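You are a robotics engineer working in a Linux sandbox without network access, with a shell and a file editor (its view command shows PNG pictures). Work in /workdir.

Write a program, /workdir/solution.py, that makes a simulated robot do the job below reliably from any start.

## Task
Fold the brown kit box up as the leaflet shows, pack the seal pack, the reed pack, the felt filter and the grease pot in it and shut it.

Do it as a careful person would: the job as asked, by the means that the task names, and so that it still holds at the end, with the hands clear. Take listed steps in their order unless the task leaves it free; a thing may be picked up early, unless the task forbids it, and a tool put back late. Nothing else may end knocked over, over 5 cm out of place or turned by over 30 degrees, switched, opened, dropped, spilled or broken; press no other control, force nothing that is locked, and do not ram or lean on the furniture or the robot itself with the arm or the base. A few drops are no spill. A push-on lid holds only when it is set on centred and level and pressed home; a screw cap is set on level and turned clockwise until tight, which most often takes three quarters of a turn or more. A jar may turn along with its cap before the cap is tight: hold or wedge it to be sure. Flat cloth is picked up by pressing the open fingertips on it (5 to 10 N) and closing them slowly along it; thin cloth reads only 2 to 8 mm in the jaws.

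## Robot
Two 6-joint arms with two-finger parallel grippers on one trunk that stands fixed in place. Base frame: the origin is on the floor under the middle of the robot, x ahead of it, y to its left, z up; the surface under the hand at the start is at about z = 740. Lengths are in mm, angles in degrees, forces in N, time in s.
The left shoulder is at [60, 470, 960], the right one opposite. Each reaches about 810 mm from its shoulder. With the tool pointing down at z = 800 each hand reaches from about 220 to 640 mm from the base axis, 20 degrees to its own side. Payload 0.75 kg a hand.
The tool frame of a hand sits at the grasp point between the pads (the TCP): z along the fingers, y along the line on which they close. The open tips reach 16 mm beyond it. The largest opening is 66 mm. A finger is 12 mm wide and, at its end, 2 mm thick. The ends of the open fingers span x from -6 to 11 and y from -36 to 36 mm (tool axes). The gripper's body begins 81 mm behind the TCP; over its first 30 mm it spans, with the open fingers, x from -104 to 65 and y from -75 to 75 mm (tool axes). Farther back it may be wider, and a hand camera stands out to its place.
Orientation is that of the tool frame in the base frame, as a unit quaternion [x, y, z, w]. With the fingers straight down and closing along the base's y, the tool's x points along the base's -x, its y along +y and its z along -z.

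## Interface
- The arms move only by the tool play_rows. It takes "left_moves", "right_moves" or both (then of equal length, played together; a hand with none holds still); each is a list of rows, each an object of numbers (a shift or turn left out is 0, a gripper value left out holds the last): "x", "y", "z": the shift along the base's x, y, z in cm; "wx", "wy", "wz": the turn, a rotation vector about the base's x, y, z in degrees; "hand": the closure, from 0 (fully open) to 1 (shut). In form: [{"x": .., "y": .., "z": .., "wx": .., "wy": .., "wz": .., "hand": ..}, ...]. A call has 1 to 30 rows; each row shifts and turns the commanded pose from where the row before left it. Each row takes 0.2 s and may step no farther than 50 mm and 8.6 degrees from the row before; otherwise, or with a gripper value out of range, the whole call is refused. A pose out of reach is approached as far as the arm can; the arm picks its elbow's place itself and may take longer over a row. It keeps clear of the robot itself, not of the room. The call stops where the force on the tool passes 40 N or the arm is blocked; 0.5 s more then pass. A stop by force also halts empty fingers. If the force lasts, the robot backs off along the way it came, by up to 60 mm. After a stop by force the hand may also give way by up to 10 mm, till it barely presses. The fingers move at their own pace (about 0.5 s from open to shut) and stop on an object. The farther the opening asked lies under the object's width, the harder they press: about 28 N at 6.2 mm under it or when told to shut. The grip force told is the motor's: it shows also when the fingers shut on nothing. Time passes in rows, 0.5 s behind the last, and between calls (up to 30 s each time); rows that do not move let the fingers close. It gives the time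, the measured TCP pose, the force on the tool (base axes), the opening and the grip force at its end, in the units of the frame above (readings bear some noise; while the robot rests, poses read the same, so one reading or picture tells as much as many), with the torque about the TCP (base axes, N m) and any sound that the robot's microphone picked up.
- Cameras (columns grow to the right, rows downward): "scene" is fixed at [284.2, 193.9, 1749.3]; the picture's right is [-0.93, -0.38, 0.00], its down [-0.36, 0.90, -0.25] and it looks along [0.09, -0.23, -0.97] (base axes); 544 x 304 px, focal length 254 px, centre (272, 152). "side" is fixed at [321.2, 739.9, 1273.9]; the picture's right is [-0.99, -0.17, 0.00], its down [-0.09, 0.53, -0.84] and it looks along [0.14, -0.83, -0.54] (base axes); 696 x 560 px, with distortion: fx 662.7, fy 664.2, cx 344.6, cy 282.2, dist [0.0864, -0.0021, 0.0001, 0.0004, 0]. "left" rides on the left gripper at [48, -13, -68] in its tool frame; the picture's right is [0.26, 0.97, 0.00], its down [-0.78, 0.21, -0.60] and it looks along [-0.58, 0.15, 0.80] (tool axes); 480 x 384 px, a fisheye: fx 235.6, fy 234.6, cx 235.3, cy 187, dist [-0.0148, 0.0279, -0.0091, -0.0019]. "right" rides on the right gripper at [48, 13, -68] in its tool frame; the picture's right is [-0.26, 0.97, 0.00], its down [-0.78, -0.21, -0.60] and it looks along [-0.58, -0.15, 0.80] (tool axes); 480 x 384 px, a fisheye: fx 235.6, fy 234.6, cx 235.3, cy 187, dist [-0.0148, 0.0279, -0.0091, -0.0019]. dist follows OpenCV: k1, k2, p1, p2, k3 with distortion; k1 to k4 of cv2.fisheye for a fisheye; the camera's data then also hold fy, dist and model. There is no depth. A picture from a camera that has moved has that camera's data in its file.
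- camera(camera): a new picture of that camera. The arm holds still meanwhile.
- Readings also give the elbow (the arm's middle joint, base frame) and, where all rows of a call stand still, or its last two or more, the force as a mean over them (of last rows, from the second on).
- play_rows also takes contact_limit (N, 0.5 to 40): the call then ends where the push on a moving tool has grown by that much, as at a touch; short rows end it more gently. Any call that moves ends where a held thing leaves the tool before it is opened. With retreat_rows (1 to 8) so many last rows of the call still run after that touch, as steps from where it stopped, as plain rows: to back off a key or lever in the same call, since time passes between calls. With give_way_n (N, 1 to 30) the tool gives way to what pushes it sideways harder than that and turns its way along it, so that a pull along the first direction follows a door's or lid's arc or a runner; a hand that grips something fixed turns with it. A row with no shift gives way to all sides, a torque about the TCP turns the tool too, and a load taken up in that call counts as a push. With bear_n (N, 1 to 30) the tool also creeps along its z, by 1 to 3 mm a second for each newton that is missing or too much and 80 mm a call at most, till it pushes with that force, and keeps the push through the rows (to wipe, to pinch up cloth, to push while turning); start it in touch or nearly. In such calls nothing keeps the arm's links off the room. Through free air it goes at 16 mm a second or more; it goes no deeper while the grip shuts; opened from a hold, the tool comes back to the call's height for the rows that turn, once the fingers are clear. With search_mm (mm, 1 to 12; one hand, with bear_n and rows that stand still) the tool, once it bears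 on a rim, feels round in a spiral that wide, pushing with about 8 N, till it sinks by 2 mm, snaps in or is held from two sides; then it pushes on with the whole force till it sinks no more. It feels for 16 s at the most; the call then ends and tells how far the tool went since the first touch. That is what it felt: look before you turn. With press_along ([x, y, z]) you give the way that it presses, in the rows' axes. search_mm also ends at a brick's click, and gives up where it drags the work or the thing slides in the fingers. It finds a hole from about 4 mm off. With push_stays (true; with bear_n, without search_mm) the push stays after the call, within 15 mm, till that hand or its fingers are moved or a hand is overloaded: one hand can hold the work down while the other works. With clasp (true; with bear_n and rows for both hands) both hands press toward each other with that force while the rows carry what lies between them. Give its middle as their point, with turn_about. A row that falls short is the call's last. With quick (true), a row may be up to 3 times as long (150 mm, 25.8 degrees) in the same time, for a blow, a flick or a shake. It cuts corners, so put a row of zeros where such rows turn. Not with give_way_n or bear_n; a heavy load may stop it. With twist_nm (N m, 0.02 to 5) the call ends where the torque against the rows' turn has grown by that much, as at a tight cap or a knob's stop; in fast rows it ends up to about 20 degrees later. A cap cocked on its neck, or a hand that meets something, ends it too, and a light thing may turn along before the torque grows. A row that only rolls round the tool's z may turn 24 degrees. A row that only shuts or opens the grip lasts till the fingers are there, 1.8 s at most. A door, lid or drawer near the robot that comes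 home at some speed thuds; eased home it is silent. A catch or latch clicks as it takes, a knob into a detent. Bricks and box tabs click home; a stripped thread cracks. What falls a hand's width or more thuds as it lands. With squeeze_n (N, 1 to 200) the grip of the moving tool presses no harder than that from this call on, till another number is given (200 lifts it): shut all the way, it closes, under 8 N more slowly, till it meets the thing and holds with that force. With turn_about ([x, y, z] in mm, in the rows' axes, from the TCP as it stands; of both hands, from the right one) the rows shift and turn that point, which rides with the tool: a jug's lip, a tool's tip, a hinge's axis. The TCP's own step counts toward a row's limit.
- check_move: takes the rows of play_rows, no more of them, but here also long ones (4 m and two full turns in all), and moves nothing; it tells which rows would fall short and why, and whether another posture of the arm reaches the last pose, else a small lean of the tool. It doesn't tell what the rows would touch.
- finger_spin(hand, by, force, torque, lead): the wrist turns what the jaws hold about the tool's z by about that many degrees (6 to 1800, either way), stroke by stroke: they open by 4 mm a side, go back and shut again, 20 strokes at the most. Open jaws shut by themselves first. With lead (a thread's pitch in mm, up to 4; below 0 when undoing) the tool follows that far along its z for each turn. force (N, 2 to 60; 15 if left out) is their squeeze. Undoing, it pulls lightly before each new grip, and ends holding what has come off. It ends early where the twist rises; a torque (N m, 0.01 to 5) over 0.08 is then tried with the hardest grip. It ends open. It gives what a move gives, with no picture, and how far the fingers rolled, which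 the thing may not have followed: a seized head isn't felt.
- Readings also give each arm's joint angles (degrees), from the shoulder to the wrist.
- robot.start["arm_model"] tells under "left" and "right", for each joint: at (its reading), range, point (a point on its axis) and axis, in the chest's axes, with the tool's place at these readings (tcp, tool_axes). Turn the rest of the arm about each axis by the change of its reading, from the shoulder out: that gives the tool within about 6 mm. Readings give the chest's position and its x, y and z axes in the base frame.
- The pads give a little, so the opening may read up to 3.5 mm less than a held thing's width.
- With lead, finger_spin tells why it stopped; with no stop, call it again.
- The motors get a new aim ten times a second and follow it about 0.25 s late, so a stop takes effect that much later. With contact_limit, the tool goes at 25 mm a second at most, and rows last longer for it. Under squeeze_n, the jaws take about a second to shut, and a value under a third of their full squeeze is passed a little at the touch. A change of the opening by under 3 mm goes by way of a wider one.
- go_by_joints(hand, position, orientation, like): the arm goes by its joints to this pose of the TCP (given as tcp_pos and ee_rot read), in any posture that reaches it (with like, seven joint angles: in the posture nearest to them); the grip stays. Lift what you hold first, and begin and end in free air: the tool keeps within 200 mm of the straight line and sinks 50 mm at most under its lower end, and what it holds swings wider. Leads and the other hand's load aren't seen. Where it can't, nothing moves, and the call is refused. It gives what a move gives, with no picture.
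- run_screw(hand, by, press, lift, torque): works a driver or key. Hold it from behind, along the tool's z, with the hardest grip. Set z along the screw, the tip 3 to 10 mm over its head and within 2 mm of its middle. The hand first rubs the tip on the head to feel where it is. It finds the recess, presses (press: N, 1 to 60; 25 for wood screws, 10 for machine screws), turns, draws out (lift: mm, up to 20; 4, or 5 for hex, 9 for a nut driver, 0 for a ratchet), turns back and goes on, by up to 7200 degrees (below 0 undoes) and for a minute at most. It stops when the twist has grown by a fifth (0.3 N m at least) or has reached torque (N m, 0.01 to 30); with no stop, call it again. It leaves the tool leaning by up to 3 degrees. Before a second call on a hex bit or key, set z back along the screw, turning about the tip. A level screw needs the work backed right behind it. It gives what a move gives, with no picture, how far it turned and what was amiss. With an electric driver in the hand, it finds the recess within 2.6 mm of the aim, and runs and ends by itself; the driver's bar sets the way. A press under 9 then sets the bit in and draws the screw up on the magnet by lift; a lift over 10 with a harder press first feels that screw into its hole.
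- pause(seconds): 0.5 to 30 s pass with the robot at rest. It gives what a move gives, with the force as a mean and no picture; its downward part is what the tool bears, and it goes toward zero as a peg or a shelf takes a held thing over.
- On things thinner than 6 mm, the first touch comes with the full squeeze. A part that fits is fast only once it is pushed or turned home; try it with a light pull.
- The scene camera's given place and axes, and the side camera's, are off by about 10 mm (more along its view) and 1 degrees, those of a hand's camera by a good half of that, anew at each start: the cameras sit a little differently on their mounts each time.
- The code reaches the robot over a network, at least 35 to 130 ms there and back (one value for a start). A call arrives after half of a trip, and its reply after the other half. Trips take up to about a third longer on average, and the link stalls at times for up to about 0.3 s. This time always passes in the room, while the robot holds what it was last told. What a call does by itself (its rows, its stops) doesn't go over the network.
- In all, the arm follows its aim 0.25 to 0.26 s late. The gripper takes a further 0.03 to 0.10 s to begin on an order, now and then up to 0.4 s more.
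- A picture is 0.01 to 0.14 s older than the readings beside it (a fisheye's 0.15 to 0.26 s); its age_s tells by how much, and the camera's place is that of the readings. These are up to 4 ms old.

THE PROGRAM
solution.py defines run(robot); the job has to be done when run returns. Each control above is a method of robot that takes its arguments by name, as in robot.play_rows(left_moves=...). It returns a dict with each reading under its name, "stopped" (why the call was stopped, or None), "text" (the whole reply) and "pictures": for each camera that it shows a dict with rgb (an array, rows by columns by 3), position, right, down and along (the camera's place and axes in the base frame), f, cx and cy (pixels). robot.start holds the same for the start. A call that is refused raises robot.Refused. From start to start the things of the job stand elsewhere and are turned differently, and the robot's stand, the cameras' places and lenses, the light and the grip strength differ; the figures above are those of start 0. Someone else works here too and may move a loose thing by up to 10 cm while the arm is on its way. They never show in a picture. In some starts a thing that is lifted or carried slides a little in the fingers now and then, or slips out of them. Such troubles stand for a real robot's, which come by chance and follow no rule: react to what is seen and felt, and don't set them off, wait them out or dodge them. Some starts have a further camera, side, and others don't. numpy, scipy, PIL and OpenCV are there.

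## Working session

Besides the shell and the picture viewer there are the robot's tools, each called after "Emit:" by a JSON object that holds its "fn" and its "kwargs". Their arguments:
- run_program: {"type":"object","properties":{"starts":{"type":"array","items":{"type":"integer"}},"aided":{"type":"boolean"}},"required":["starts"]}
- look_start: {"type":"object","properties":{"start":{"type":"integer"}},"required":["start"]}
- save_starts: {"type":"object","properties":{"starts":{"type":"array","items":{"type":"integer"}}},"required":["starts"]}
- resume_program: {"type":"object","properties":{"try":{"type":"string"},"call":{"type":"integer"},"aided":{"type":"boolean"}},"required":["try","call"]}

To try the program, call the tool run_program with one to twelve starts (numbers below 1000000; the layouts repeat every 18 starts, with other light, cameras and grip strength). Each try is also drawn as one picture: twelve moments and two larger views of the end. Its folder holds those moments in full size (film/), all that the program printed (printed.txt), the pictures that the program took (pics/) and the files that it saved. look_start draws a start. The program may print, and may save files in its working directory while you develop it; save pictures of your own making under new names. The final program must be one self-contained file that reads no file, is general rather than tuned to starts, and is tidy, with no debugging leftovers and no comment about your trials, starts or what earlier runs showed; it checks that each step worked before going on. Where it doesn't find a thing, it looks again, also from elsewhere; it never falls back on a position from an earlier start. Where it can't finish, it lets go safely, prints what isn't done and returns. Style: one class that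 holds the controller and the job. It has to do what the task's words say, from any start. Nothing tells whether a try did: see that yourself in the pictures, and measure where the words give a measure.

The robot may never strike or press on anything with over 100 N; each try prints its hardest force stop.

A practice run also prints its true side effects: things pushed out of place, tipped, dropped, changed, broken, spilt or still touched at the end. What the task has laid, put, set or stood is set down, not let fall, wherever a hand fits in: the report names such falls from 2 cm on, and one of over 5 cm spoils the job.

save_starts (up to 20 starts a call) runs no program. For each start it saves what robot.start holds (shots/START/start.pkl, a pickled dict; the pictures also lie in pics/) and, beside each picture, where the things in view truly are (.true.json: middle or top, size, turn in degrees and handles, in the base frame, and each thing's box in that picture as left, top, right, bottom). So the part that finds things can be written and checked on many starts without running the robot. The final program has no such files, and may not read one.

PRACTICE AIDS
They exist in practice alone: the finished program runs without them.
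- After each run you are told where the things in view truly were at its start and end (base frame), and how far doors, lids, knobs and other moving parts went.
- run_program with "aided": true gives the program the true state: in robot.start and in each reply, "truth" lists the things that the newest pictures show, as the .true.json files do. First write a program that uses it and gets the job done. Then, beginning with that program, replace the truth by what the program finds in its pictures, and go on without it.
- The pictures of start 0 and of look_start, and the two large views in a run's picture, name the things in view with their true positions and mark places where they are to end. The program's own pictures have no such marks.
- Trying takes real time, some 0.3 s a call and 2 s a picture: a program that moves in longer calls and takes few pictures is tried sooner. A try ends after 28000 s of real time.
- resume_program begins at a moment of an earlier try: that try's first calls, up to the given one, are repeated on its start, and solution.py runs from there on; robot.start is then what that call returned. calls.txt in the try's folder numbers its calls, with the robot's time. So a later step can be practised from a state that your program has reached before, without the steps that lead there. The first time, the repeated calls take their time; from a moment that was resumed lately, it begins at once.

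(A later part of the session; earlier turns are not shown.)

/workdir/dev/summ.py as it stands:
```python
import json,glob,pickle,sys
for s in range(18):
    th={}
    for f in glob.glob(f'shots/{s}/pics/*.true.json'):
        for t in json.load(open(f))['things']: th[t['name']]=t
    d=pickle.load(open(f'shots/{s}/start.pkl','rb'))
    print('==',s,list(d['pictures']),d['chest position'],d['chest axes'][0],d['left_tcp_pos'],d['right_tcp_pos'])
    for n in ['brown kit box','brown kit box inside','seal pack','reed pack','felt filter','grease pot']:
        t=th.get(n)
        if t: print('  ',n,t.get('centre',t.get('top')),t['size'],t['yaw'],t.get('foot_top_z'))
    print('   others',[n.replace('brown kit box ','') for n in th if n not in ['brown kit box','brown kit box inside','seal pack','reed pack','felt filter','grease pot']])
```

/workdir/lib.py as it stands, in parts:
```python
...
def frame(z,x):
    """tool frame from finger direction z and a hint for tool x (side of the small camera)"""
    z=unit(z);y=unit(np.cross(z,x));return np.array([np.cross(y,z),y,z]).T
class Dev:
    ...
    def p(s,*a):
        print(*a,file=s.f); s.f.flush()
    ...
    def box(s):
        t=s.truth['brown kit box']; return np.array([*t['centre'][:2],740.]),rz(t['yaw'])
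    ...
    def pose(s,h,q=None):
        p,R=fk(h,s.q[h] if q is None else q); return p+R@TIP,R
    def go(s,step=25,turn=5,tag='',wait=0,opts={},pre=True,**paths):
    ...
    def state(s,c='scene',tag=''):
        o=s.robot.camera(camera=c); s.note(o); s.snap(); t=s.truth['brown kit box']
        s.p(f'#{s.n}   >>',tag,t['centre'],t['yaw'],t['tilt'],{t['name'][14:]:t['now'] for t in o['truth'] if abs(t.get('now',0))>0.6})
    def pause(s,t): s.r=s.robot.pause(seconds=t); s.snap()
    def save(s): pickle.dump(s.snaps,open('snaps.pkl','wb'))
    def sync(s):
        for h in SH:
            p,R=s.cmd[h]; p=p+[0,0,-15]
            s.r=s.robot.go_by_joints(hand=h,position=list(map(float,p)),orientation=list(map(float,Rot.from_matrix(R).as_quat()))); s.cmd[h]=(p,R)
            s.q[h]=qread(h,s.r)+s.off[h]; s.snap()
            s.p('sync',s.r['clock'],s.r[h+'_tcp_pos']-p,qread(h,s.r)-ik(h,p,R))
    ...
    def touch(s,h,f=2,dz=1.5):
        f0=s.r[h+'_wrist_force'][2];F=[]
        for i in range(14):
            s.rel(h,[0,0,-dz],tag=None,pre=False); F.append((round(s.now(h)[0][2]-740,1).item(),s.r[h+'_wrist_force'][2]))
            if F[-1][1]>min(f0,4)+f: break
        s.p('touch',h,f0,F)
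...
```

View /workdir/start0/pics/000_side.png

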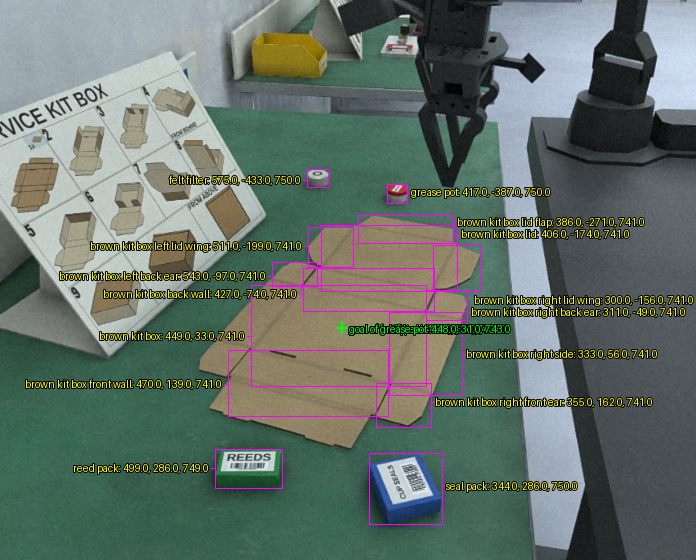

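View /workdir/dev/blank.png

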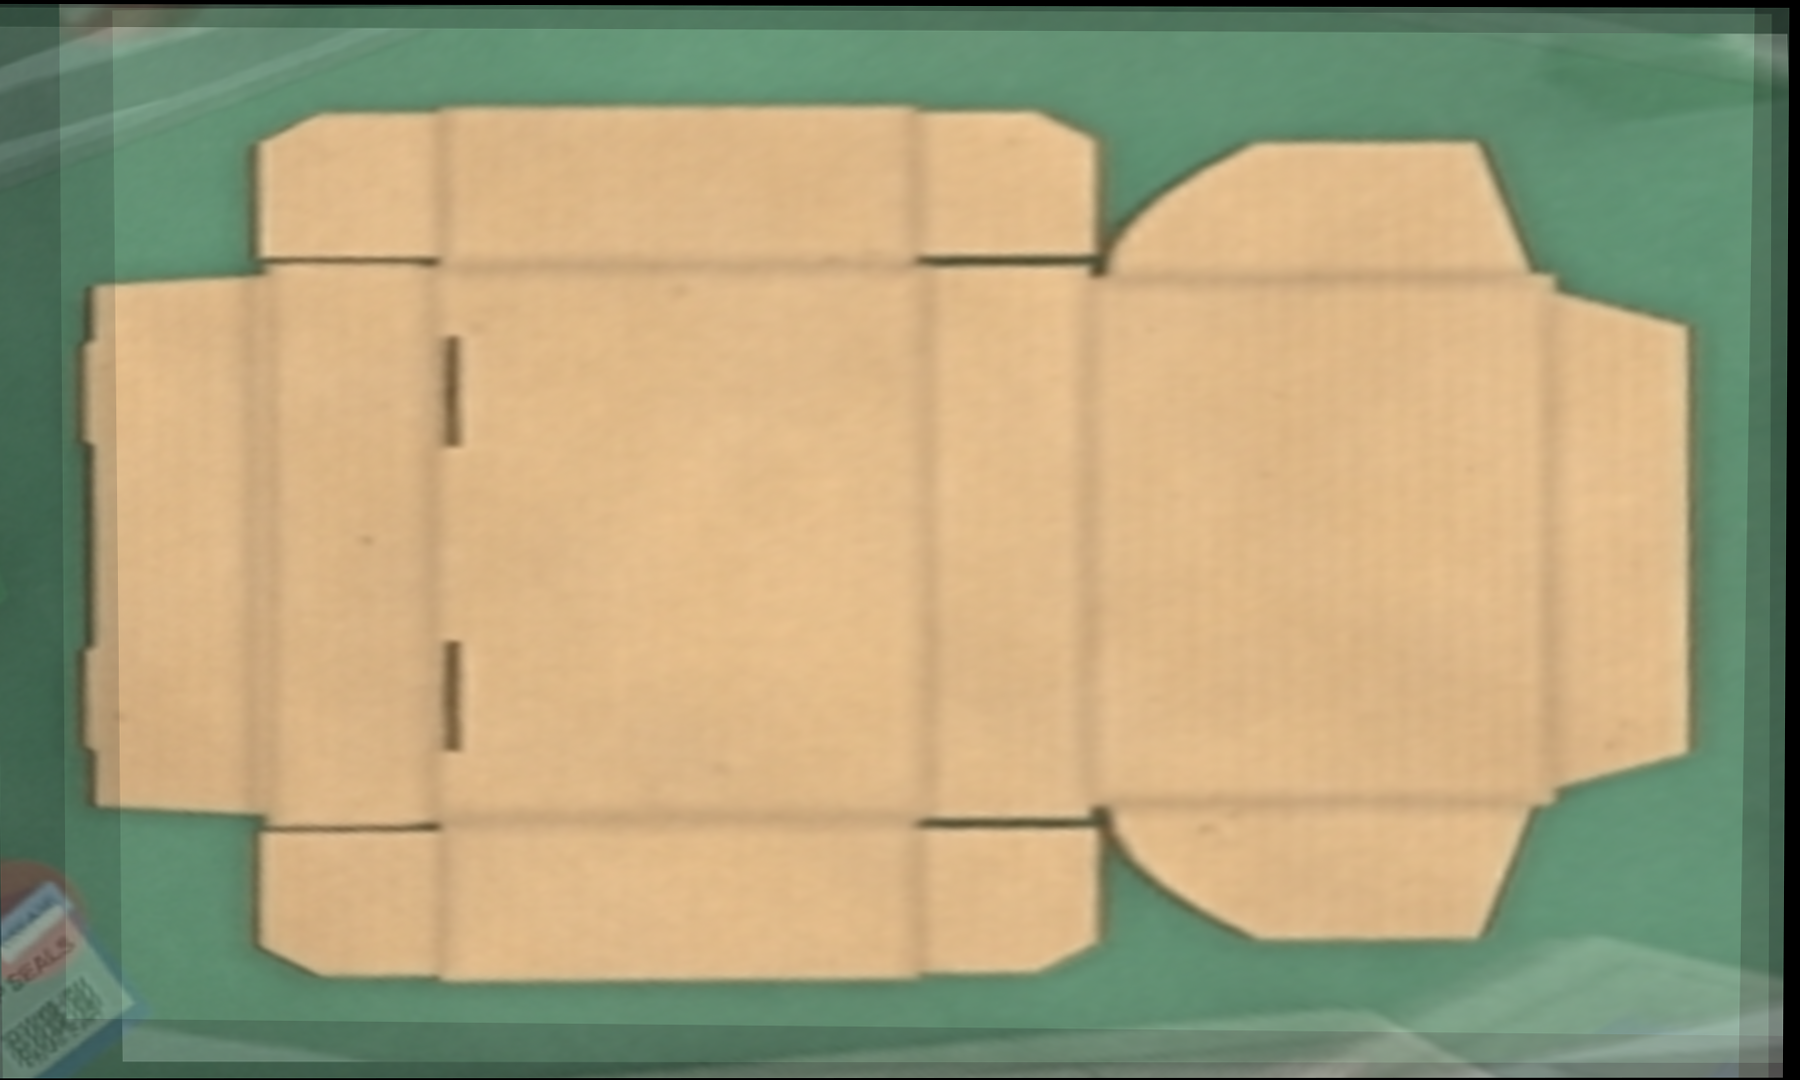

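```bash
cd /workdir && cat runs/011_start12/log.txt | head -60; python3 dev/summ.py; cat dev/show.py; cat dev/poses.json
```

```text
sync 0.8 [ 0.5 -0.3 -5.3] [ 0.   0.8 -0.2  0.   0.1 -0. ]
sync 1.7 [ 1.   1.1 -6. ] [ 0.   1.2 -0.4  0.1  0.5  0. ]
#3 5.1  r [ 31.3 -56.7  59.2] err [ 1.3 -1.7 -0.8] F [8.7 8.1 3.1] op 0.0
#3 5.1  l [  30.6 -228.1  118.2] err [ 0.6  1.9 -1.8] F [-1.7  1.9  3.5] op 0.0
#4 6.9  r [ 34.4 -55.4   7.2] err [ 4.4 -0.4 -5.8] F [3.5 3.4 3.5] op 0.0
touch right 3.5 [(5.8, 6.1), (5.4, 8.1), (5.4, 9.5), (5.7, 11.1), (6.2, 12.4), (6.1, 14.1), (5.6, 16.9)]
===== closed45 5 offset [ 0. -0. -0.]
touch left 4.6 [(8.6, 5.7)]
#15 18.2 near l [  19.1 -197.1    8.7] err [-0.9 -1.1 -2.6] F [ 4.3 -4.3  2.6] op 0.0
#16 19.6 push l [  19.5 -188.6    9.1] err [-0.5  0.4 -2.2] F [ 4.9 -5.9  4.6] op 0.0
#17 21.0 lift l [  21.1 -188.6   21. ] err [ 0.2 -0.4 -1.8] F [-5.2  4.5 -7.5] op 0.0
#18   >>  [410.0, -28.0, 741.0] -171.0 0 {}
#20   >>  [410.0, -28.0, 741.0] -171.0 0 {}
===== open45 5 offset [  0.  -23.3 -23.3]
touch left 5.0 [(31.7, 4.0), (29.9, 5.1), (28.9, 5.0), (27.7, 5.2), (27.5, 4.9), (25.3, 4.7), (23.6, 4.8), (23.4, 5.4), (22.6, 4.5), (21.3, 6.9)]
#33 35.0 near l [  17.7 -174.8   21.2] err [-2.3 -2.2 -2.6] F [  5.1 -10.7   9.3] op 65.9
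#34 36.4 push l [  18.4 -169.9   21.3] err [-1.6 -4.2 -2.5] F [  8.8 -13.5   8.8] op 66.0
#35 37.8 lift l [  18.7 -168.6   29.5] err [-1.3 -4.  -5.9] F [-4.  -0.9 -7.9] op 66.0
#36   >>  [410.0, -27.0, 741.0] -171.0 0 {'inner wall': 1.4, 'front wall': 2.8, 'wall top': 1.6}
#38   >>  [410.0, -27.0, 741.0] -171.0 0 {'inner wall': 1.3, 'wall top': 1.2}
===== open45 2 offset [  0.  -23.3 -23.3]
touch left 5.3 [(31.9, 4.5), (30.5, 6.2)]
#43 45.3 near l [  18.5 -172.5   32.5] err [-1.5  0.1 -1. ] F [ 5.5 -5.6  3.7] op 66.0
#44 46.5 push l [  18.7 -168.8   32.5] err [-1.3 -0.1 -0.9] F [ 5.7 -6.6  3.4] op 66.0
#45 47.9 lift l [  17.4 -166.5   45.5] err [-2.6  1.1  0.6] F [-5.   3.8 -7.5] op 66.0
#46   >>  [410.0, -27.0, 741.0] -171.0 0 {'inner wall': 1.3, 'wall top': 1.2}
#48   >>  [410.0, -27.0, 741.0] -171.0 0 {'inner wall': 1.3, 'wall top': 1.2}
===== open20 4 offset [  0.  -31.  -11.3]
touch left 4.1 [(18.0, 3.8), (16.2, 3.8), (15.9, 3.5), (15.2, 3.7), (13.1, 3.6), (12.0, 3.0), (9.9, 3.5), (9.2, 7.2)]
#59 60.4 near l [  20.3 -164.7   11.3] err [ 0.3  0.3 -2.9] F [ 4.7 -8.1  2.1] op 66.0
#60 61.6 push l [  19.2 -161.2   11.2] err [-0.8 -2.3 -3. ] F [  5.5 -11.    3.5] op 66.0
#61 63.0 lift l [  19.3 -160.6   19.8] err [-0.7 -2.6 -5.8] F [-1.7 -2.1 -6.7] op 66.0
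#62   >>  [410.0, -27.0, 741.0] -171.0 0 {'inner wall': 2.2, 'wall top': 2.6, 'front wall': 3.8}
#64   >>  [410.0, -27.0, 741.0] -171.0 0 {'inner wall': 1.2, 'wall top': 1.0}
===== open45roll 4 offset [ 19.  -20.7 -17.3]
touch left 4.4 [(25.5, 5.3), (24.0, 4.8), (23.5, 4.9), (21.9, 4.2), (19.9, 5.5), (20.5, 4.2), (20.2, 4.3), (18.3, 3.7), (17.1, 7.2)]
#76 78.0 near l [  -2.4 -178.4   16.8] err [-3.4 -3.  -2.2] F [  4.6 -11.5   9. ] op 65.9
#77 79.4 push l [  -1.8 -173.3   16.5] err [-2.8 -3.9 -2.6] F [  6.5 -10.7   6.9] op 66.0
#78 80.8 lift l [  -2.  -168.6   29.7] err [-3.  -0.3 -0.8] F [-3.6  2.8 -6.1] op 66.0
#79   >>  [411.0, -27.0, 741.0] -171.0 0 {}
#81   >>  [411.0, -27.0, 741.0] -171.0 0 {}
===== closed20 4 offset [ 0. -0. -0.]
touch left 4.7 [(7.1, 3.0), (4.6, 3.4), (3.1, 3.6), (1.7, 3.5), (1.4, 4.5), (0.1, 3.7), (0.1, 4.2), (-1.2, 3.2), (-2.3, 6.3)]
#93 95.5 near l [  19.9 -195.4    0.6] err [-0.1  0.6 -1.1] F [ 5.7 -6.9  2.8] op 0.0
#94 96.7 push l [  19.3 -191.9    0.3] err [-0.7 -1.9 -1.4] F [ 5.4 -9.5  4.7] op 0.0
#95 98.1 lift l [  19.1 -188.3   12.4] err [-0.9  0.7 -0.8] F [ 1.2 -2.  -6.3] op 0.0
#96   >>  [411.0, -26.0, 741.0] -171.0 0 {}
#98   >>  [411.0, -26.0, 741.0] -171.0 0 {}
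===== closed0 4 offset [ 0. -0.  0.]
touch left 3.5 [(7.0, 3.2), (6.2, 3.6), (4.7, 3.9), (4.4, 3.7), (2.9, 3.5), (2.2, 4.3), (0.7, 3.0), (-0.4, 3.5), (-1.9, 2.8), (-2.6, 8.4)]
#111 112.9 near l [  17.4 -196.3   -0.7] err [-2.6 -0.3 -1.2] F [ 5.2 -9.3  3.7] op 0.0
#112 114.1 push l [  19.  -193.3   -1.9] err [-1.  -3.3 -2.4] F [  5.1 -11.4   3.9] op 0.0
#113 115.5 lift l [  18.5 -188.7   12.1] err [-1.5  0.3  0.1] F [-0.3 -0.2 -5.8] op 0.0
#114   >>  [411.0, -26.0, 741.0] -171.0 0 {'front wall': 0.9}
#116   >>  [411.0, -26.0, 741.0] -171.0 0 {'front wall': 0.9}
===== edge30 4 offset [0. 0. 0.]
touch left 3.9 [(6.7, 4.9), (6.0, 4.4), (6.3, 4.4), (6.7, 3.5), (4.8, 3.2), (3.4, 4.0), (2.2, 5.1), (0.6, 5.2), (0.3, 6.8)]
#129 136.6 near l [  18.6 -195.7    0.2] err [-1.4  0.3 -1.5] F [ 4.9 -5.7  4.6] op 0.0
#130 138.0 push l [  17.6 -191.8    0.4] err [-2.4 -1.8 -1.3] F [  6.2 -10.6   7.1] op 0.0
#131 139.4 lift l [  17.  -187.5   14.3] err [-3.   1.5  1.1] F [-1.4  2.2 -6.2] op 0.0
== 0 ['scene', 'right', 'left', 'side'] [0.1, 0.0, 959.7] [1.0, -0.0004, 0.0] [322.0, 147.6, 1036.3] [360.7, -211.0, 997.6]
   brown kit box [449.0, 33.0, 741.0] [183.0, 163.0, 3.0] 168.0 [740.0, 743.0]
   brown kit box inside [448.0, 31.0, 743.0] [156.0, 126.0] 168.0 None
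   seal pack [344.0, 286.0, 750.0] [58.0, 54.0, 20.0] -65.0 [740.0, 760.0]
   reed pack [499.0, 286.0, 749.0] [62.0, 34.0, 18.0] -170.0 [740.0, 758.0]
   felt filter [575.0, -433.0, 750.0] [42.0, 41.0, 20.0] 25.0 [740.0, 760.0]
   grease pot [417.0, -387.0, 750.0] [38.0, 37.0, 21.0] -102.0 [740.0, 761.0]
   others ['lid', 'lid flap', 'right lid wing', 'left lid wing', 'back wall', 'right front ear', 'right back ear', 'right side', 'front wall', 'left back ear']
== 1 ['scene', 'right', 'left', 'side'] [0.1, 0.1, 960.1] [1.0, -0.0004, 0.0] [371.5, 192.4, 1016.4] [362.0, -209.9, 975.8]
   brown kit box [398.0, -40.0, 741.0] [183.0, 163.0, 3.0] -22.0 [740.0, 743.0]
   brown kit box inside [398.0, -38.0, 743.0] [156.0, 126.0] -22.0 None
   seal pack [467.0, 407.0, 750.0] [58.0, 54.0, 20.0] -3.0 [740.0, 760.0]
   reed pack [597.0, 326.0, 749.0] [62.0, 34.0, 18.0] 60.0 [740.0, 758.0]
   felt filter [548.0, -276.0, 750.0] [42.0, 41.0, 20.0] -87.0 [740.0, 760.0]
   grease pot [426.0, -414.0, 750.0] [38.0, 37.0, 21.0] 105.0 [740.0, 761.0]
   others ['inner wall', 'wall top', 'front wall', 'right front ear', 'left lid wing', 'left front ear', 'left back ear', 'lid', 'right side', 'back wall']
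== 2 ['scene', 'right', 'left', 'side'] [-0.1, -0.1, 960.1] [1.0, -0.0004, 0.0] [371.1, 290.5, 994.5] [287.7, -37.9, 1067.0]
   brown kit box [423.0, 137.0, 741.0] [183.0, 163.0, 3.0] 15.0 [740.0, 743.0]
   brown kit box inside [423.0, 138.0, 743.0] [156.0, 126.0] 15.0 None
   seal pack [637.0, 420.0, 750.0] [58.0, 54.0, 20.0] 41.0 [740.0, 760.0]
   reed pack [538.0, 430.0, 749.0] [62.0, 34.0, 18.0] -24.0 [740.0, 758.0]
   felt filter [304.0, -209.0, 750.0] [42.0, 41.0, 20.0] -97.0 [740.0, 760.0]
   grease pot [460.0, -230.0, 750.0] [38.0, 37.0, 21.0] 149.0 [740.0, 761.0]
   others ['lid', 'back wall', 'left lid wing', 'left back ear', 'right lid wing', 'right back ear', 'lid flap', 'left side', 'right side', 'left front ear']
== 3 ['scene', 'right', 'left', 'side'] [0.1, 0.1, 959.9] [1.0, -0.0004, 0.0] [323.3, 144.5, 1011.6] [316.9, -157.8, 1044.4]
   brown kit box [424.0, -60.0, 741.0] [183.0, 163.0, 3.0] 18.0 [740.0, 743.0]
   brown kit box inside [424.0, -58.0, 743.0] [156.0, 126.0] 18.0 None
   seal pack [586.0, 332.0, 750.0] [58.0, 54.0, 20.0] 160.0 [740.0, 760.0]
   reed pack [347.0, 329.0, 749.0] [62.0, 34.0, 18.0] 14.0 [740.0, 758.0]
   felt filter [335.0, -308.0, 750.0] [42.0, 41.0, 20.0] 102.0 [740.0, 760.0]
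   grease pot [501.0, -331.0, 750.0] [38.0, 37.0, 21.0] -69.0 [740.0, 761.0]
   others ['lid', 'left lid wing', 'lid flap', 'back wall', 'right lid wing', 'left back ear', 'left side', 'left front ear', 'right back ear', 'front wall']
== 4 ['scene', 'right', 'left', 'side'] [0.0, 0.0, 960.1] [1.0, -0.0004, 0.0] [282.6, 65.2, 1072.7] [316.2, -159.7, 1053.7]
   brown kit box [447.0, -84.0, 741.0] [183.0, 163.0, 3.0] -6.0 [740.0, 743.0]
   brown kit box inside [447.0, -82.0, 743.0] [156.0, 126.0] -6.0 None
   seal pack [585.0, 364.0, 750.0] [58.0, 54.0, 20.0] 155.0 [740.0, 760.0]
   reed pack [652.0, 276.0, 749.0] [62.0, 34.0, 18.0] 4.0 [740.0, 758.0]
   felt filter [620.0, -360.0, 750.0] [42.0, 41.0, 20.0] 171.0 [740.0, 760.0]
   grease pot [415.0, -458.0, 750.0] [38.0, 37.0, 21.0] 122.0 [740.0, 761.0]
   others ['left front ear', 'left side', 'front wall', 'left back ear', 'wall top', 'inner wall', 'left lid wing', 'back wall', 'lid', 'right front ear']
== 5 ['scene', 'right', 'left', 'side'] [-0.0, 0.1, 960.0] [1.0, -0.0004, 0.0] [264.9, 118.2, 1065.9] [426.4, -217.9, 972.4]
   brown kit box [411.0, -28.0, 741.0] [183.0, 163.0, 3.0] -20.0 [740.0, 743.0]
   brown kit box inside [412.0, -26.0, 743.0] [156.0, 126.0] -20.0 None
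   seal pack [407.0, 456.0, 750.0] [58.0, 54.0, 20.0] -9.0 [740.0, 760.0]
   reed pack [360.0, 333.0, 749.0] [62.0, 34.0, 18.0] 130.0 [740.0, 758.0]
   felt filter [503.0, -375.0, 750.0] [42.0, 41.0, 20.0] -106.0 [740.0, 760.0]
   grease pot [436.0, -301.0, 750.0] [38.0, 37.0, 21.0] 111.0 [740.0, 761.0]
   others ['right front ear', 'inner wall', 'wall top', 'front wall', 'right side', 'left front ear', 'left back ear', 'left side', 'left lid wing', 'right back ear']
== 6 ['scene', 'right', 'left', 'side'] [0.0, 0.1, 960.1] [1.0, -0.0004, 0.0] [406.6, 250.6, 973.8] [422.9, -759.9, 1002.0]
   brown kit box [435.0, 17.0, 741.0] [183.0, 163.0, 3.0] -9.0 [740.0, 743.0]
   brown kit box inside [436.0, 19.0, 743.0] [156.0, 126.0] -9.0 None
   seal pack [593.0, 388.0, 750.0] [58.0, 54.0, 20.0] 161.0 [740.0, 760.0]
   reed pack [331.0, 405.0, 749.0] [62.0, 34.0, 18.0] 2.0 [740.0, 758.0]
   felt filter [650.0, -237.0, 750.0] [42.0, 41.0, 20.0] 83.0 [740.0, 760.0]
   grease pot [589.0, -352.0, 750.0] [38.0, 37.0, 21.0] -14.0 [740.0, 761.0]
   others ['left lid wing', 'lid', 'lid flap', 'left back ear', 'back wall', 'right lid wing', 'right back ear', 'left side', 'right side', 'left front ear']
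== 7 ['scene', 'right', 'left', 'side'] [-0.1, 0.0, 960.0] [1.0, -0.0004, 0.0] [337.1, 109.1, 1012.9] [376.1, -182.4, 1000.5]
   brown kit box [435.0, -75.0, 741.0] [183.0, 163.0, 3.0] 10.0 [740.0, 743.0]
   brown kit box inside [434.0, -73.0, 743.0] [156.0, 126.0] 10.0 None
   seal pack [565.0, 282.0, 750.0] [58.0, 54.0, 20.0] 82.0 [740.0, 760.0]
   reed pack [446.0, 356.0, 749.0] [62.0, 34.0, 18.0] -64.0 [740.0, 758.0]
   felt filter [305.0, -371.0, 750.0] [42.0, 41.0, 20.0] -73.0 [740.0, 760.0]
   grease pot [277.0, -254.0, 750.0] [38.0, 37.0, 21.0] -39.0 [740.0, 761.0]
   others ['left front ear', 'front wall', 'wall top', 'left lid wing', 'lid', 'left side', 'inner wall', 'back wall', 'left back ear', 'lid flap']
== 8 ['scene', 'right', 'left', 'side'] [-0.0, -0.0, 959.9] [1.0, -0.0004, 0.0] [320.5, 151.4, 1056.3] [372.6, -189.9, 1014.8]
   brown kit box [449.0, -10.0, 741.0] [183.0, 163.0, 3.0] -5.0 [740.0, 743.0]
   brown kit box inside [450.0, -9.0, 743.0] [156.0, 126.0] -5.0 None
   seal pack [693.0, 309.0, 750.0] [58.0, 54.0, 20.0] 128.0 [740.0, 760.0]
   reed pack [278.0, 417.0, 749.0] [62.0, 34.0, 18.0] 49.0 [740.0, 758.0]
   felt filter [444.0, -274.0, 750.0] [42.0, 41.0, 20.0] 49.0 [740.0, 760.0]
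   grease pot [439.0, -389.0, 750.0] [38.0, 37.0, 21.0] 123.0 [740.0, 761.0]
   others ['inner wall', 'wall top', 'left front ear', 'front wall', 'left back ear', 'left lid wing', 'right front ear', 'left side', 'back wall', 'lid']
== 9 ['scene', 'right', 'left', 'side'] [0.1, 0.2, 960.0] [1.0, -0.0004, 0.0] [317.2, 158.3, 1044.7] [317.8, -156.4, 1058.1]
   brown kit box [457.0, -41.0, 741.0] [183.0, 163.0, 3.0] -4.0 [740.0, 743.0]
   brown kit box inside [457.0, -39.0, 743.0] [156.0, 126.0] -4.0 None
   seal pack [570.0, 359.0, 750.0] [58.0, 54.0, 20.0] 47.0 [740.0, 760.0]
   reed pack [418.0, 416.0, 749.0] [62.0, 34.0, 18.0] -150.0 [740.0, 758.0]
   felt filter [558.0, -342.0, 750.0] [42.0, 41.0, 20.0] 20.0 [740.0, 760.0]
   grease pot [337.0, -329.0, 750.0] [38.0, 37.0, 21.0] 101.0 [740.0, 761.0]
   others ['left lid wing', 'left back ear', 'left front ear', 'lid', 'left side', 'wall top', 'front wall', 'inner wall', 'back wall', 'lid flap']
== 10 ['scene', 'right', 'left', 'side'] [-0.2, 0.0, 960.1] [1.0, 0.0, 0.0] [315.0, 161.2, 1050.3] [275.0, -91.4, 1059.9]
   brown kit box [428.0, -29.0, 741.0] [183.0, 163.0, 3.0] 24.0 [740.0, 743.0]
   brown kit box inside [428.0, -28.0, 743.0] [156.0, 126.0] 24.0 None
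   seal pack [417.0, 460.0, 750.0] [58.0, 54.0, 20.0] 147.0 [740.0, 760.0]
   reed pack [291.0, 384.0, 749.0] [62.0, 34.0, 18.0] -127.0 [740.0, 758.0]
   felt filter [620.0, -365.0, 750.0] [42.0, 41.0, 20.0] -68.0 [740.0, 760.0]
   grease pot [550.0, -355.0, 750.0] [38.0, 37.0, 21.0] -17.0 [740.0, 761.0]
   others ['lid', 'left side', 'left lid wing', 'lid flap', 'back wall', 'left front ear', 'right lid wing', 'left back ear', 'right back ear', 'front wall']
== 11 ['scene', 'right', 'left', 'side'] [-0.3, 0.0, 959.9] [1.0, -0.0004, 0.0] [324.0, 144.1, 1064.4] [331.5, -123.2, 982.1]
   brown kit box [434.0, -36.0, 741.0] [183.0, 163.0, 3.0] -4.0 [740.0, 743.0]
   brown kit box inside [434.0, -34.0, 743.0] [156.0, 126.0] -4.0 None
   seal pack [582.0, 464.0, 750.0] [58.0, 54.0, 20.0] 66.0 [740.0, 760.0]
   reed pack [444.0, 372.0, 749.0] [62.0, 34.0, 18.0] -78.0 [740.0, 758.0]
   felt filter [494.0, -325.0, 750.0] [42.0, 41.0, 20.0] -32.0 [740.0, 760.0]
   grease pot [707.0, -245.0, 750.0] [38.0, 37.0, 21.0] -163.0 [740.0, 761.0]
   others ['left front ear', 'front wall', 'left side', 'wall top', 'inner wall', 'left back ear', 'right front ear', 'left lid wing', 'back wall', 'right side']
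== 12 ['scene', 'right', 'left', 'side'] [-0.1, 0.1, 960.0] [1.0, -0.0004, 0.0] [327.2, 134.8, 1017.0] [316.1, -159.8, 1072.3]
   brown kit box [409.0, -28.0, 741.0] [183.0, 163.0, 3.0] -171.0 [740.0, 743.0]
   brown kit box inside [409.0, -30.0, 743.0] [156.0, 126.0] -171.0 None
   seal pack [495.0, 354.0, 750.0] [58.0, 54.0, 20.0] -125.0 [740.0, 760.0]
   reed pack [653.0, 356.0, 749.0] [62.0, 34.0, 18.0] -38.0 [740.0, 758.0]
   felt filter [459.0, -431.0, 750.0] [42.0, 41.0, 20.0] 19.0 [740.0, 760.0]
   grease pot [387.0, -447.0, 750.0] [38.0, 37.0, 21.0] -8.0 [740.0, 761.0]
   others ['inner wall', 'wall top', 'front wall', 'right front ear', 'right back ear', 'right side', 'left front ear', 'right lid wing', 'back wall', 'lid']
== 13 ['scene', 'right', 'left', 'side'] [0.1, 0.1, 960.1] [1.0, 0.0, 0.0] [380.4, 173.0, 987.2] [334.5, -115.8, 1015.9]
   brown kit box [422.0, -21.0, 741.0] [183.0, 163.0, 3.0] 10.0 [740.0, 743.0]
   brown kit box inside [422.0, -19.0, 743.0] [156.0, 126.0] 10.0 None
   seal pack [562.0, 315.0, 750.0] [58.0, 54.0, 20.0] 174.0 [740.0, 760.0]
   reed pack [351.0, 366.0, 749.0] [62.0, 34.0, 18.0] 169.0 [740.0, 758.0]
   felt filter [306.0, -240.0, 750.0] [42.0, 41.0, 20.0] -142.0 [740.0, 760.0]
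   grease pot [504.0, -272.0, 750.0] [38.0, 37.0, 21.0] -160.0 [740.0, 761.0]
   others ['lid', 'back wall', 'left lid wing', 'lid flap', 'right lid wing', 'left front ear', 'left side', 'left back ear', 'right back ear', 'front wall']
== 14 ['scene', 'right', 'left', 'side'] [0.0, -0.1, 959.9] [1.0, -0.0004, 0.0] [330.9, 125.9, 995.2] [348.7, -231.7, 1065.5]
   brown kit box [461.0, -44.0, 741.0] [183.0, 163.0, 3.0] 0.0 [740.0, 743.0]
   brown kit box inside [461.0, -42.0, 743.0] [156.0, 126.0] 0.0 None
   seal pack [652.0, 192.0, 750.0] [58.0, 54.0, 20.0] 137.0 [740.0, 760.0]
   reed pack [373.0, 323.0, 749.0] [62.0, 34.0, 18.0] -170.0 [740.0, 758.0]
   felt filter [489.0, -421.0, 750.0] [42.0, 41.0, 20.0] -141.0 [740.0, 760.0]
   grease pot [291.0, -277.0, 750.0] [38.0, 37.0, 21.0] -31.0 [740.0, 761.0]
   others ['left lid wing', 'left back ear', 'lid', 'back wall', 'left side', 'lid flap', 'left front ear', 'inner wall', 'wall top', 'right lid wing']
== 15 ['scene', 'right', 'left', 'side'] [-0.0, 0.0, 960.0] [1.0, -0.0004, 0.0] [369.6, 196.2, 1031.5] [342.8, -88.6, 1017.2]
   brown kit box [470.0, 69.0, 741.0] [183.0, 163.0, 3.0] -178.0 [740.0, 743.0]
   brown kit box inside [470.0, 68.0, 743.0] [156.0, 126.0] -178.0 None
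   seal pack [543.0, 387.0, 750.0] [58.0, 54.0, 20.0] -98.0 [740.0, 760.0]
   reed pack [656.0, 502.0, 749.0] [62.0, 34.0, 18.0] -177.0 [740.0, 758.0]
   felt filter [705.0, -195.0, 750.0] [42.0, 41.0, 20.0] 151.0 [740.0, 760.0]
   grease pot [441.0, -320.0, 750.0] [38.0, 37.0, 21.0] -157.0 [740.0, 761.0]
   others ['right back ear', 'right lid wing', 'right front ear', 'wall top', 'front wall', 'inner wall', 'back wall', 'right side', 'lid', 'lid flap']
== 16 ['scene', 'right', 'left', 'side'] [-0.1, -0.1, 959.8] [1.0, -0.0004, 0.0] [331.4, 125.5, 1051.9] [323.9, -143.0, 1000.6]
   brown kit box [490.0, -49.0, 741.0] [183.0, 163.0, 3.0] 9.0 [740.0, 743.0]
   brown kit box inside [490.0, -47.0, 743.0] [156.0, 126.0] 9.0 None
   seal pack [655.0, 361.0, 750.0] [58.0, 54.0, 20.0] -167.0 [740.0, 760.0]
   reed pack [536.0, 344.0, 749.0] [62.0, 34.0, 18.0] -92.0 [740.0, 758.0]
   felt filter [443.0, -321.0, 750.0] [42.0, 41.0, 20.0] 115.0 [740.0, 760.0]
   grease pot [339.0, -278.0, 750.0] [38.0, 37.0, 21.0] 98.0 [740.0, 761.0]
   others ['left front ear', 'left side', 'left lid wing', 'left back ear', 'front wall', 'wall top', 'lid', 'inner wall', 'back wall', 'lid flap']
== 17 ['scene', 'right', 'left', 'side'] [0.2, -0.1, 960.0] [1.0, -0.0004, 0.0] [381.0, 171.3, 967.4] [333.7, -118.6, 1049.9]
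   brown kit box [489.0, 47.0, 741.0] [183.0, 163.0, 3.0] -12.0 [740.0, 743.0]
   brown kit box inside [490.0, 49.0, 743.0] [156.0, 126.0] -12.0 None
   seal pack [544.0, 427.0, 750.0] [58.0, 54.0, 20.0] -100.0 [740.0, 760.0]
   reed pack [349.0, 318.0, 749.0] [62.0, 34.0, 18.0] -174.0 [740.0, 758.0]
   felt filter [566.0, -299.0, 750.0] [42.0, 41.0, 20.0] -101.0 [740.0, 760.0]
   grease pot [319.0, -215.0, 750.0] [38.0, 37.0, 21.0] -9.0 [740.0, 761.0]
   others ['left back ear', 'left side', 'left lid wing', 'back wall', 'lid', 'left front ear', 'inner wall', 'lid flap', 'wall top', 'front wall']
import sys,glob,os; sys.path[:0]=['/workdir/dev']
from plot import *
run=sys.argv[1]
run=sorted(glob.glob('/workdir/runs/*'))[-1] if run=='last' else glob.glob('/workdir/runs/'+run+'*')[0]
F=[f for f in sorted(glob.glob(run+'/pics/*.png')) if '/000_' not in f and any(k in os.path.basename(f) for k in sys.argv[2].split(','))]
if len(sys.argv)>3: F=eval('F['+sys.argv[3]+']')
W=int(sys.argv[4]) if len(sys.argv)>4 else 400
ims=[]
for f in F:
    im=cv2.imread(f);im=cv2.resize(im,(W,int(W*im.shape[0]/im.shape[1])),interpolation=cv2.INTER_AREA if W<im.shape[1] else cv2.INTER_CUBIC)
    cv2.putText(im,os.path.basename(f)[:-4],(3,14),0,.5,(0,255,255));ims.append(im)
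grid(ims,min(len(ims),1600//W),'/workdir/tmp/a.png')
[[448.5376649125466, 32.66795442490198, 168.35493622015355], [397.71995774674144, -39.85249039907029, -22.22894947017151], [423.3895218884063, 136.76576832018156, 15.273378703866245], [424.1771595743982, -60.00732140067543, 17.900273598330667], [446.8163853374564, -83.90301581495518, -6.4100278419859125], [411.0795594579124, -27.787621484798727, -20.459524168227777], [435.582129250863, 16.87560419234549, -8.610430815446882], [434.84626760888636, -74.96588614579923, 10.407513577952221], [449.48872094640916, -10.265661277133704, -5.41089240159157], [457.1410712965737, -40.98307199849687, -3.748734987798005], [428.60204283215046, -29.24093037362261, 24.12561703256523], [433.61239943839325, -35.91895671593237, -4.401264706175237], [408.9721016804137, -28.30344925762757, -171.0071037901753], [422.0842628845217, -20.584479336547332, 10.083383653160928], [461.2547016476121, -43.81099047893279, 0.11909497727906483], [469.42440795634616, 69.62194356197296, -178.19484492028073], [490.0890599539169, -48.84600062741425, 9.393826594302995], [489.2206497997811, 46.99294143565741, -12.041816631378028]]
```

```bash
cd /workdir && cat > solution.py <<'E'
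import sys,os
sys.path.insert(0,'/workdir')
from lib import *
S=lambda a:np.sin(np.radians(a)); C=lambda a:np.cos(np.radians(a))
def run(robot):
    d=Dev(robot,12); d.sync()
    zr=[-.1,-.8,-1]; xr=[1,0,0]
    d.go(right=d.P([30,-10,60],zr,xr,1),left=d.P([30,-230,120],[0,.3,-1],[1,0,0],1))
    d.go(right=d.P([30,-10,13],zr,xr,1),step=10)
    d.touch('right',12,3)
    x=[1,0,0]
    def P(v,h,tilt,hand=0,Y=33):
        z=[0,S(tilt),-C(tilt)]
        return d.P([10,v,h],z,x,hand,-Y*np.sign(frame([0,0,-1],x)[1,1]))
    d.go(left=P(-203,40,25),tag=None)
    d.go(left=P(-203,7,25),step=10,tag=None)
    d.touch('left',2,1.2)
    c,A=d.box(); p,R=d.pose('left'); h0=(p-c)[2]-33*S(25); d.p('h0',h0)
    d.go(left=P(-196,h0+1.5,25),step=3,tag='near')
    d.go(left=P(-190,h0+1.5,25),step=3,tag='push')
    d.go(left=P(-189,h0+13,25),step=4,tag='lift'); d.state('left')
    d.go(left=P(-186,h0+25,35),step=4,turn=3,tag='lift'); d.state('left')
    d.go(left=P(-182,h0+35,50),step=4,turn=3,tag='lift'); d.state('left'); d.state('side')
    d.go(left=P(-165,h0+30,60),step=4,turn=3,tag='in'); d.state('left')
    d.go(left=P(-150,h0+30,60),step=4,turn=3,tag='in'); d.state('left'); d.state('side')
    d.save()
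E
```

```text
(no output)
```

Emit:
{"fn": "run_program", "kwargs": {"starts": [12], "aided": true}}

```text
start 12: the program crashed; ended at 32 s after 30 calls; force stops 1, the hardest at 40 N; side effects: kit box is still touched; picture: runs/012_start12/film.png
truly, at the start (base frame, mm): brown kit box middle [409.0, -28.0, 741.0], turned -171.0 degrees; seal pack middle [495.0, 354.0, 750.0], turned -125.0 degrees; brown kit box inside top [409.0, -30.0, 743.0], turned -171.0 degrees; reed pack middle [653.0, 356.0, 749.0], turned -38.0 degrees; felt filter middle [459.0, -431.0, 750.0], turned 19.0 degrees; grease pot middle [387.0, -447.0, 750.0], turned -8.0 degrees; brown kit box inner wall middle [383.0, 137.0, 741.0], turned to -0.0 degrees (shut 90.0, open 0.0); brown kit box wall top middle [388.0, 108.0, 741.0], turned to -0.0 degrees (shut 90.0, open 0.0); brown kit box front wall middle [392.0, 79.0, 741.0], turned to -0.0 degrees (shut 90.0, open 0.0); brown kit box right front ear middle [276.0, 59.0, 741.0], turned to -0.0 degrees (shut 90.0, open 0.0); brown kit box right back ear middle [309.0, -153.0, 741.0], turned to 0.0 degrees (shut 90.0, open 0.0); brown kit box right side middle [292.0, -47.0, 741.0], turned to 0.0 degrees (shut 90.0, open 0.0); brown kit box left front ear middle [509.0, 96.0, 741.0], turned to -0.0 degrees (shut 90.0, open 0.0); brown kit box right lid wing middle [337.0, -257.0, 741.0], turned to 0.0 degrees (shut 90.0, open 0.0); brown kit box back wall middle [426.0, -135.0, 741.0], turned to -0.0 degrees (shut 90.0, open 0.0); brown kit box lid middle [442.0, -237.0, 741.0], turned to 0.0 degrees (shut 90.0, open 0.0)
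truly, at the end (base frame, mm): brown kit box middle [416.0, -53.0, 741.0], turned -176.0 degrees; seal pack middle [495.0, 354.0, 750.0], turned -125.0 degrees; brown kit box inside top [416.0, -55.0, 743.0], turned -176.0 degrees; reed pack middle [653.0, 356.0, 749.0], turned -38.0 degrees; felt filter middle [459.0, -431.0, 750.0], turned 19.0 degrees; grease pot middle [387.0, -447.0, 750.0], turned -8.0 degrees; brown kit box inner wall middle [405.0, 109.0, 760.0], turned to 24.4 degrees (shut 90.0, open 0.0); brown kit box wall top middle [407.0, 85.0, 744.0], turned to 9.5 degrees (shut 90.0, open 0.0); brown kit box front wall middle [409.0, 55.0, 742.0], turned to 1.8 degrees (shut 90.0, open 0.0); brown kit box right side middle [298.0, -60.0, 742.0], turned to 0.2 degrees (shut 90.0, open 0.0); brown kit box right front ear middle [291.0, 47.0, 742.0], turned to 0.2 degrees (shut 90.0, open 0.0); brown kit box back wall middle [423.0, -161.0, 741.0], turned to 0.0 degrees (shut 90.0, open 0.0); brown kit box left side middle [534.0, -45.0, 742.0], turned to 0.2 degrees (shut 90.0, open 0.0); brown kit box left front ear middle [527.0, 62.0, 742.0], turned to 0.0 degrees (shut 90.0, open 0.0); brown kit box right back ear middle [305.0, -168.0, 742.0], turned to 0.0 degrees (shut 90.0, open 0.0); brown kit box left back ear middle [540.0, -153.0, 742.0], turned to 0.2 degrees (shut 90.0, open 0.0)
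truly, parts that move: brown kit box inner wall turns from 90 (shut) to 0 (open) degrees: -0 at the start, -0 to 24.6 on the way, 24.4 at the end; brown kit box wall top turns from 90 (shut) to 0 (open) degrees: -0 at the start, -0 to 12.1 on the way, 9.5 at the end; brown kit box front wall turns from 90 (shut) to 0 (open) degrees: -0 at the start, -0.1 to 6.3 on the way, 1.8 at the end; brown kit box right front ear turns from 90 (shut) to 0 (open) degrees: -0 at the start, -0 to 0.2 on the way, 0.2 at the end; brown kit box right back ear turns from 90 (shut) to 0 (open) degrees: 0 at the start, 0 to 0 on the way, 0 at the end; brown kit box right side turns from 90 (shut) to 0 (open) degrees: 0 at the start, 0 to 0.2 on the way, 0.2 at the end; brown kit box left front ear turns from 90 (shut) to 0 (open) degrees: -0 at the start, -0 to -0 on the way, 0 at the end; brown kit box right lid wing turns from 90 (shut) to 0 (open) degrees: 0 at the start, 0 to 0 on the way, 0 at the end
Traceback (most recent call last):
  File "solution.py", line 25, in run
    d.go(left=P(-150,h0+30,60),step=4,turn=3,tag='in'); d.state('left'); d.state('side')
    ~~~~^^^^^^^^^^^^^^^^^^^^^^^^^^^^^^^^^^^^^^^^^^^^^^
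  File "/workdir/lib.py", line 64, in go
    if 'out of reach' in s.r['text'] or s.r['stopped']: s.save(); raise RuntimeError('reach')
                                                                  ^^^^^^^^^^^^^^^^^^^^^^^^^^^
RuntimeError: reach
```

```bash
cd /workdir && cat $(ls -d runs/* | tail -1)/log.txt; python3 dev/show.py last left,side 0:12 530
```

```text
sync 0.8 [ 0.5 -0.3 -5.4] [ 0.   0.8 -0.1  0.   0.1 -0. ]
sync 1.7 [ 1.   1.1 -5.4] [ 0.   1.2 -0.5  0.1  0.6  0. ]
#3 4.9  r [ 29.8 -12.1  59.9] err [-0.2 -2.1 -0.1] F [8.4 5.2 3.9] op 0.0
#3 4.9  l [  30.6 -228.6  117.8] err [ 0.6  1.4 -2.2] F [-1.7  1.9  3.4] op 0.0
#4 6.7  r [ 28.3 -10.8  10.8] err [-1.7 -0.8 -2.2] F [7.  5.6 4.6] op 0.0
touch right 4.6 [(7.6, 5.3), (6.9, 4.8), (6.4, 7.5), (6.0, 11.1), (6.3, 15.1), (5.8, 17.3)]
touch left 4.2 [(16.8, 3.5), (14.7, 3.9), (14.2, 3.6), (13.2, 3.8), (11.9, 4.9), (11.9, 7.9)]
h0 -0.2000000000005393
#19 20.9 near l [   9.  -165.    13.6] err [-1.   1.1 -1.7] F [ 5.  -7.   2.4] op 66.0
#20 22.1 push l [   7.8 -162.1   14. ] err [-2.2 -2.  -1.3] F [  6.4 -10.1   4.8] op 66.0
#21 23.5 lift l [   8.9 -161.6   21. ] err [-2.1 -2.4 -5.8] F [-1.4 -4.4 -6.2] op 66.0
#22   >>  [410.0, -28.0, 741.0] -171.0 0 {'inner wall': 1.7, 'wall top': 1.8, 'front wall': 2.0}
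#23 25.4 lift l [   9.1 -162.5   37.6] err [-0.9 -3.6 -6.1] F [-6.1  3.4 -5.8] op 66.0
#24   >>  [410.0, -28.0, 741.0] -171.0 0 {'inner wall': 4.6, 'wall top': 4.9, 'front wall': 5.4}
#25 27.5 lift l [   9.5 -164.4   54.3] err [-0.5 -3.7 -5.8] F [-0.5 -5.   5.8] op 66.0
#26   >>  [410.0, -28.0, 741.0] -171.0 0 {'inner wall': 9.4, 'wall top': 9.9, 'front wall': 6.3}
#27   >>  [410.0, -28.0, 741.0] -171.0 0 {'inner wall': 9.4, 'wall top': 9.9, 'front wall': 6.3}
#28 29.3 in l [   9.9 -168.8   52.6] err [ -7.2 -12.4  -5.8] F [  1.8 -20.9  14.2] op 66.0
#29   >>  [413.0, -36.0, 741.0] -173.0 0 {'inner wall': 16.2, 'wall top': 12.0}
  ** ['stopped in row 7 (left hand): the force on the tool passed its limit at 40 N (the readings are from after the stop); the commanded pose is now the measured one']
```

View /workdir/tmp/a.png

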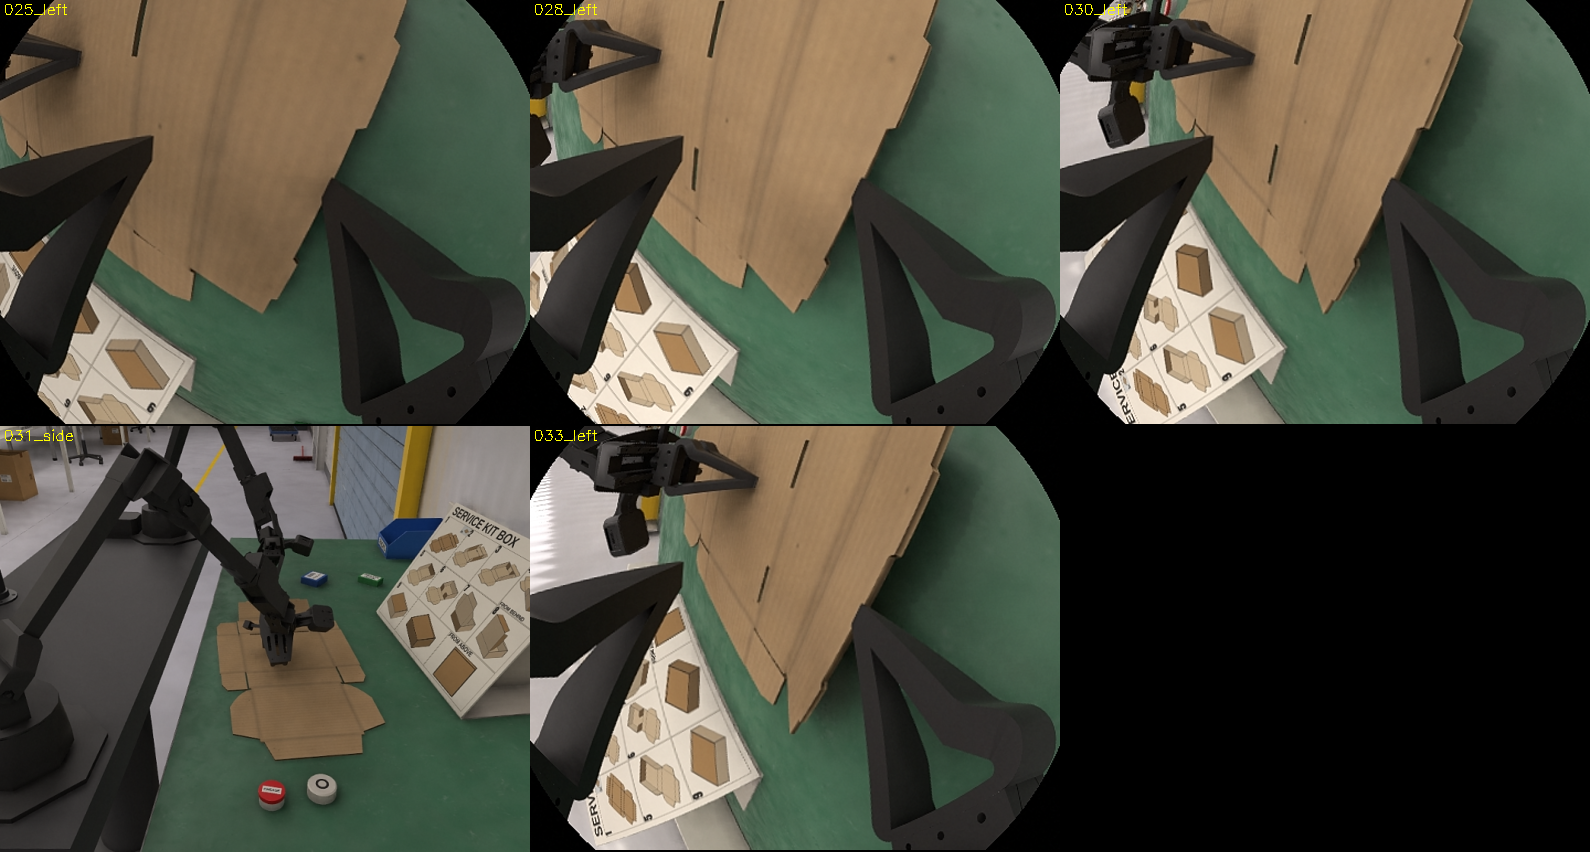

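```bash
cd /workdir && cat > solution.py <<'E'
import sys,os
sys.path.insert(0,'/workdir')
from lib import *
S=lambda a:np.sin(np.radians(a)); C=lambda a:np.cos(np.radians(a))
def run(robot):
    d=Dev(robot,12,('012_start12',24))
    x=[1,0,0]
    def P(v,h,tilt,hand=0,Y=33):
        z=[0,S(tilt),-C(tilt)]
        return d.P([10,v,h],z,x,hand,-Y*np.sign(frame([0,0,-1],x)[1,1]))
    def E(f,a,b,t=25,k=4):
        return P(-81.5-53*C(f)-6.6*C(f+a)-(52.3-k)*C(f+a+b),-1+53*S(f)+6.6*S(f+a)+(52.3-k)*S(f+a+b),t)
    def ang(): return [d.truth[k]['now'] for k in ('front wall','wall top','inner wall')]
    try:
        for tgt in [(15,10,10),(30,15,15),(45,20,20),(60,25,25),(80,30,30)]:
            a0=np.array(ang()); tgt=np.array(tgt)
            d.go(left=[E(*(a0+(tgt-a0)*s),k=6) for s in np.linspace(0,1,5)],step=6,tag='fold'); d.state('left','held')
            d.pause(2);d.p('F',d.r['left_wrist_force'])
            p,R=d.pose('left')
            d.go(left=[E(*(tgt*s),k=6) for s in (.75,.5,.25)],step=6,tag='back'); d.state('left','free'); d.pause(10); d.state('left','later')
    except Exception as e: d.p(repr(e))
    d.save()
E
```

```text
(no output)
```

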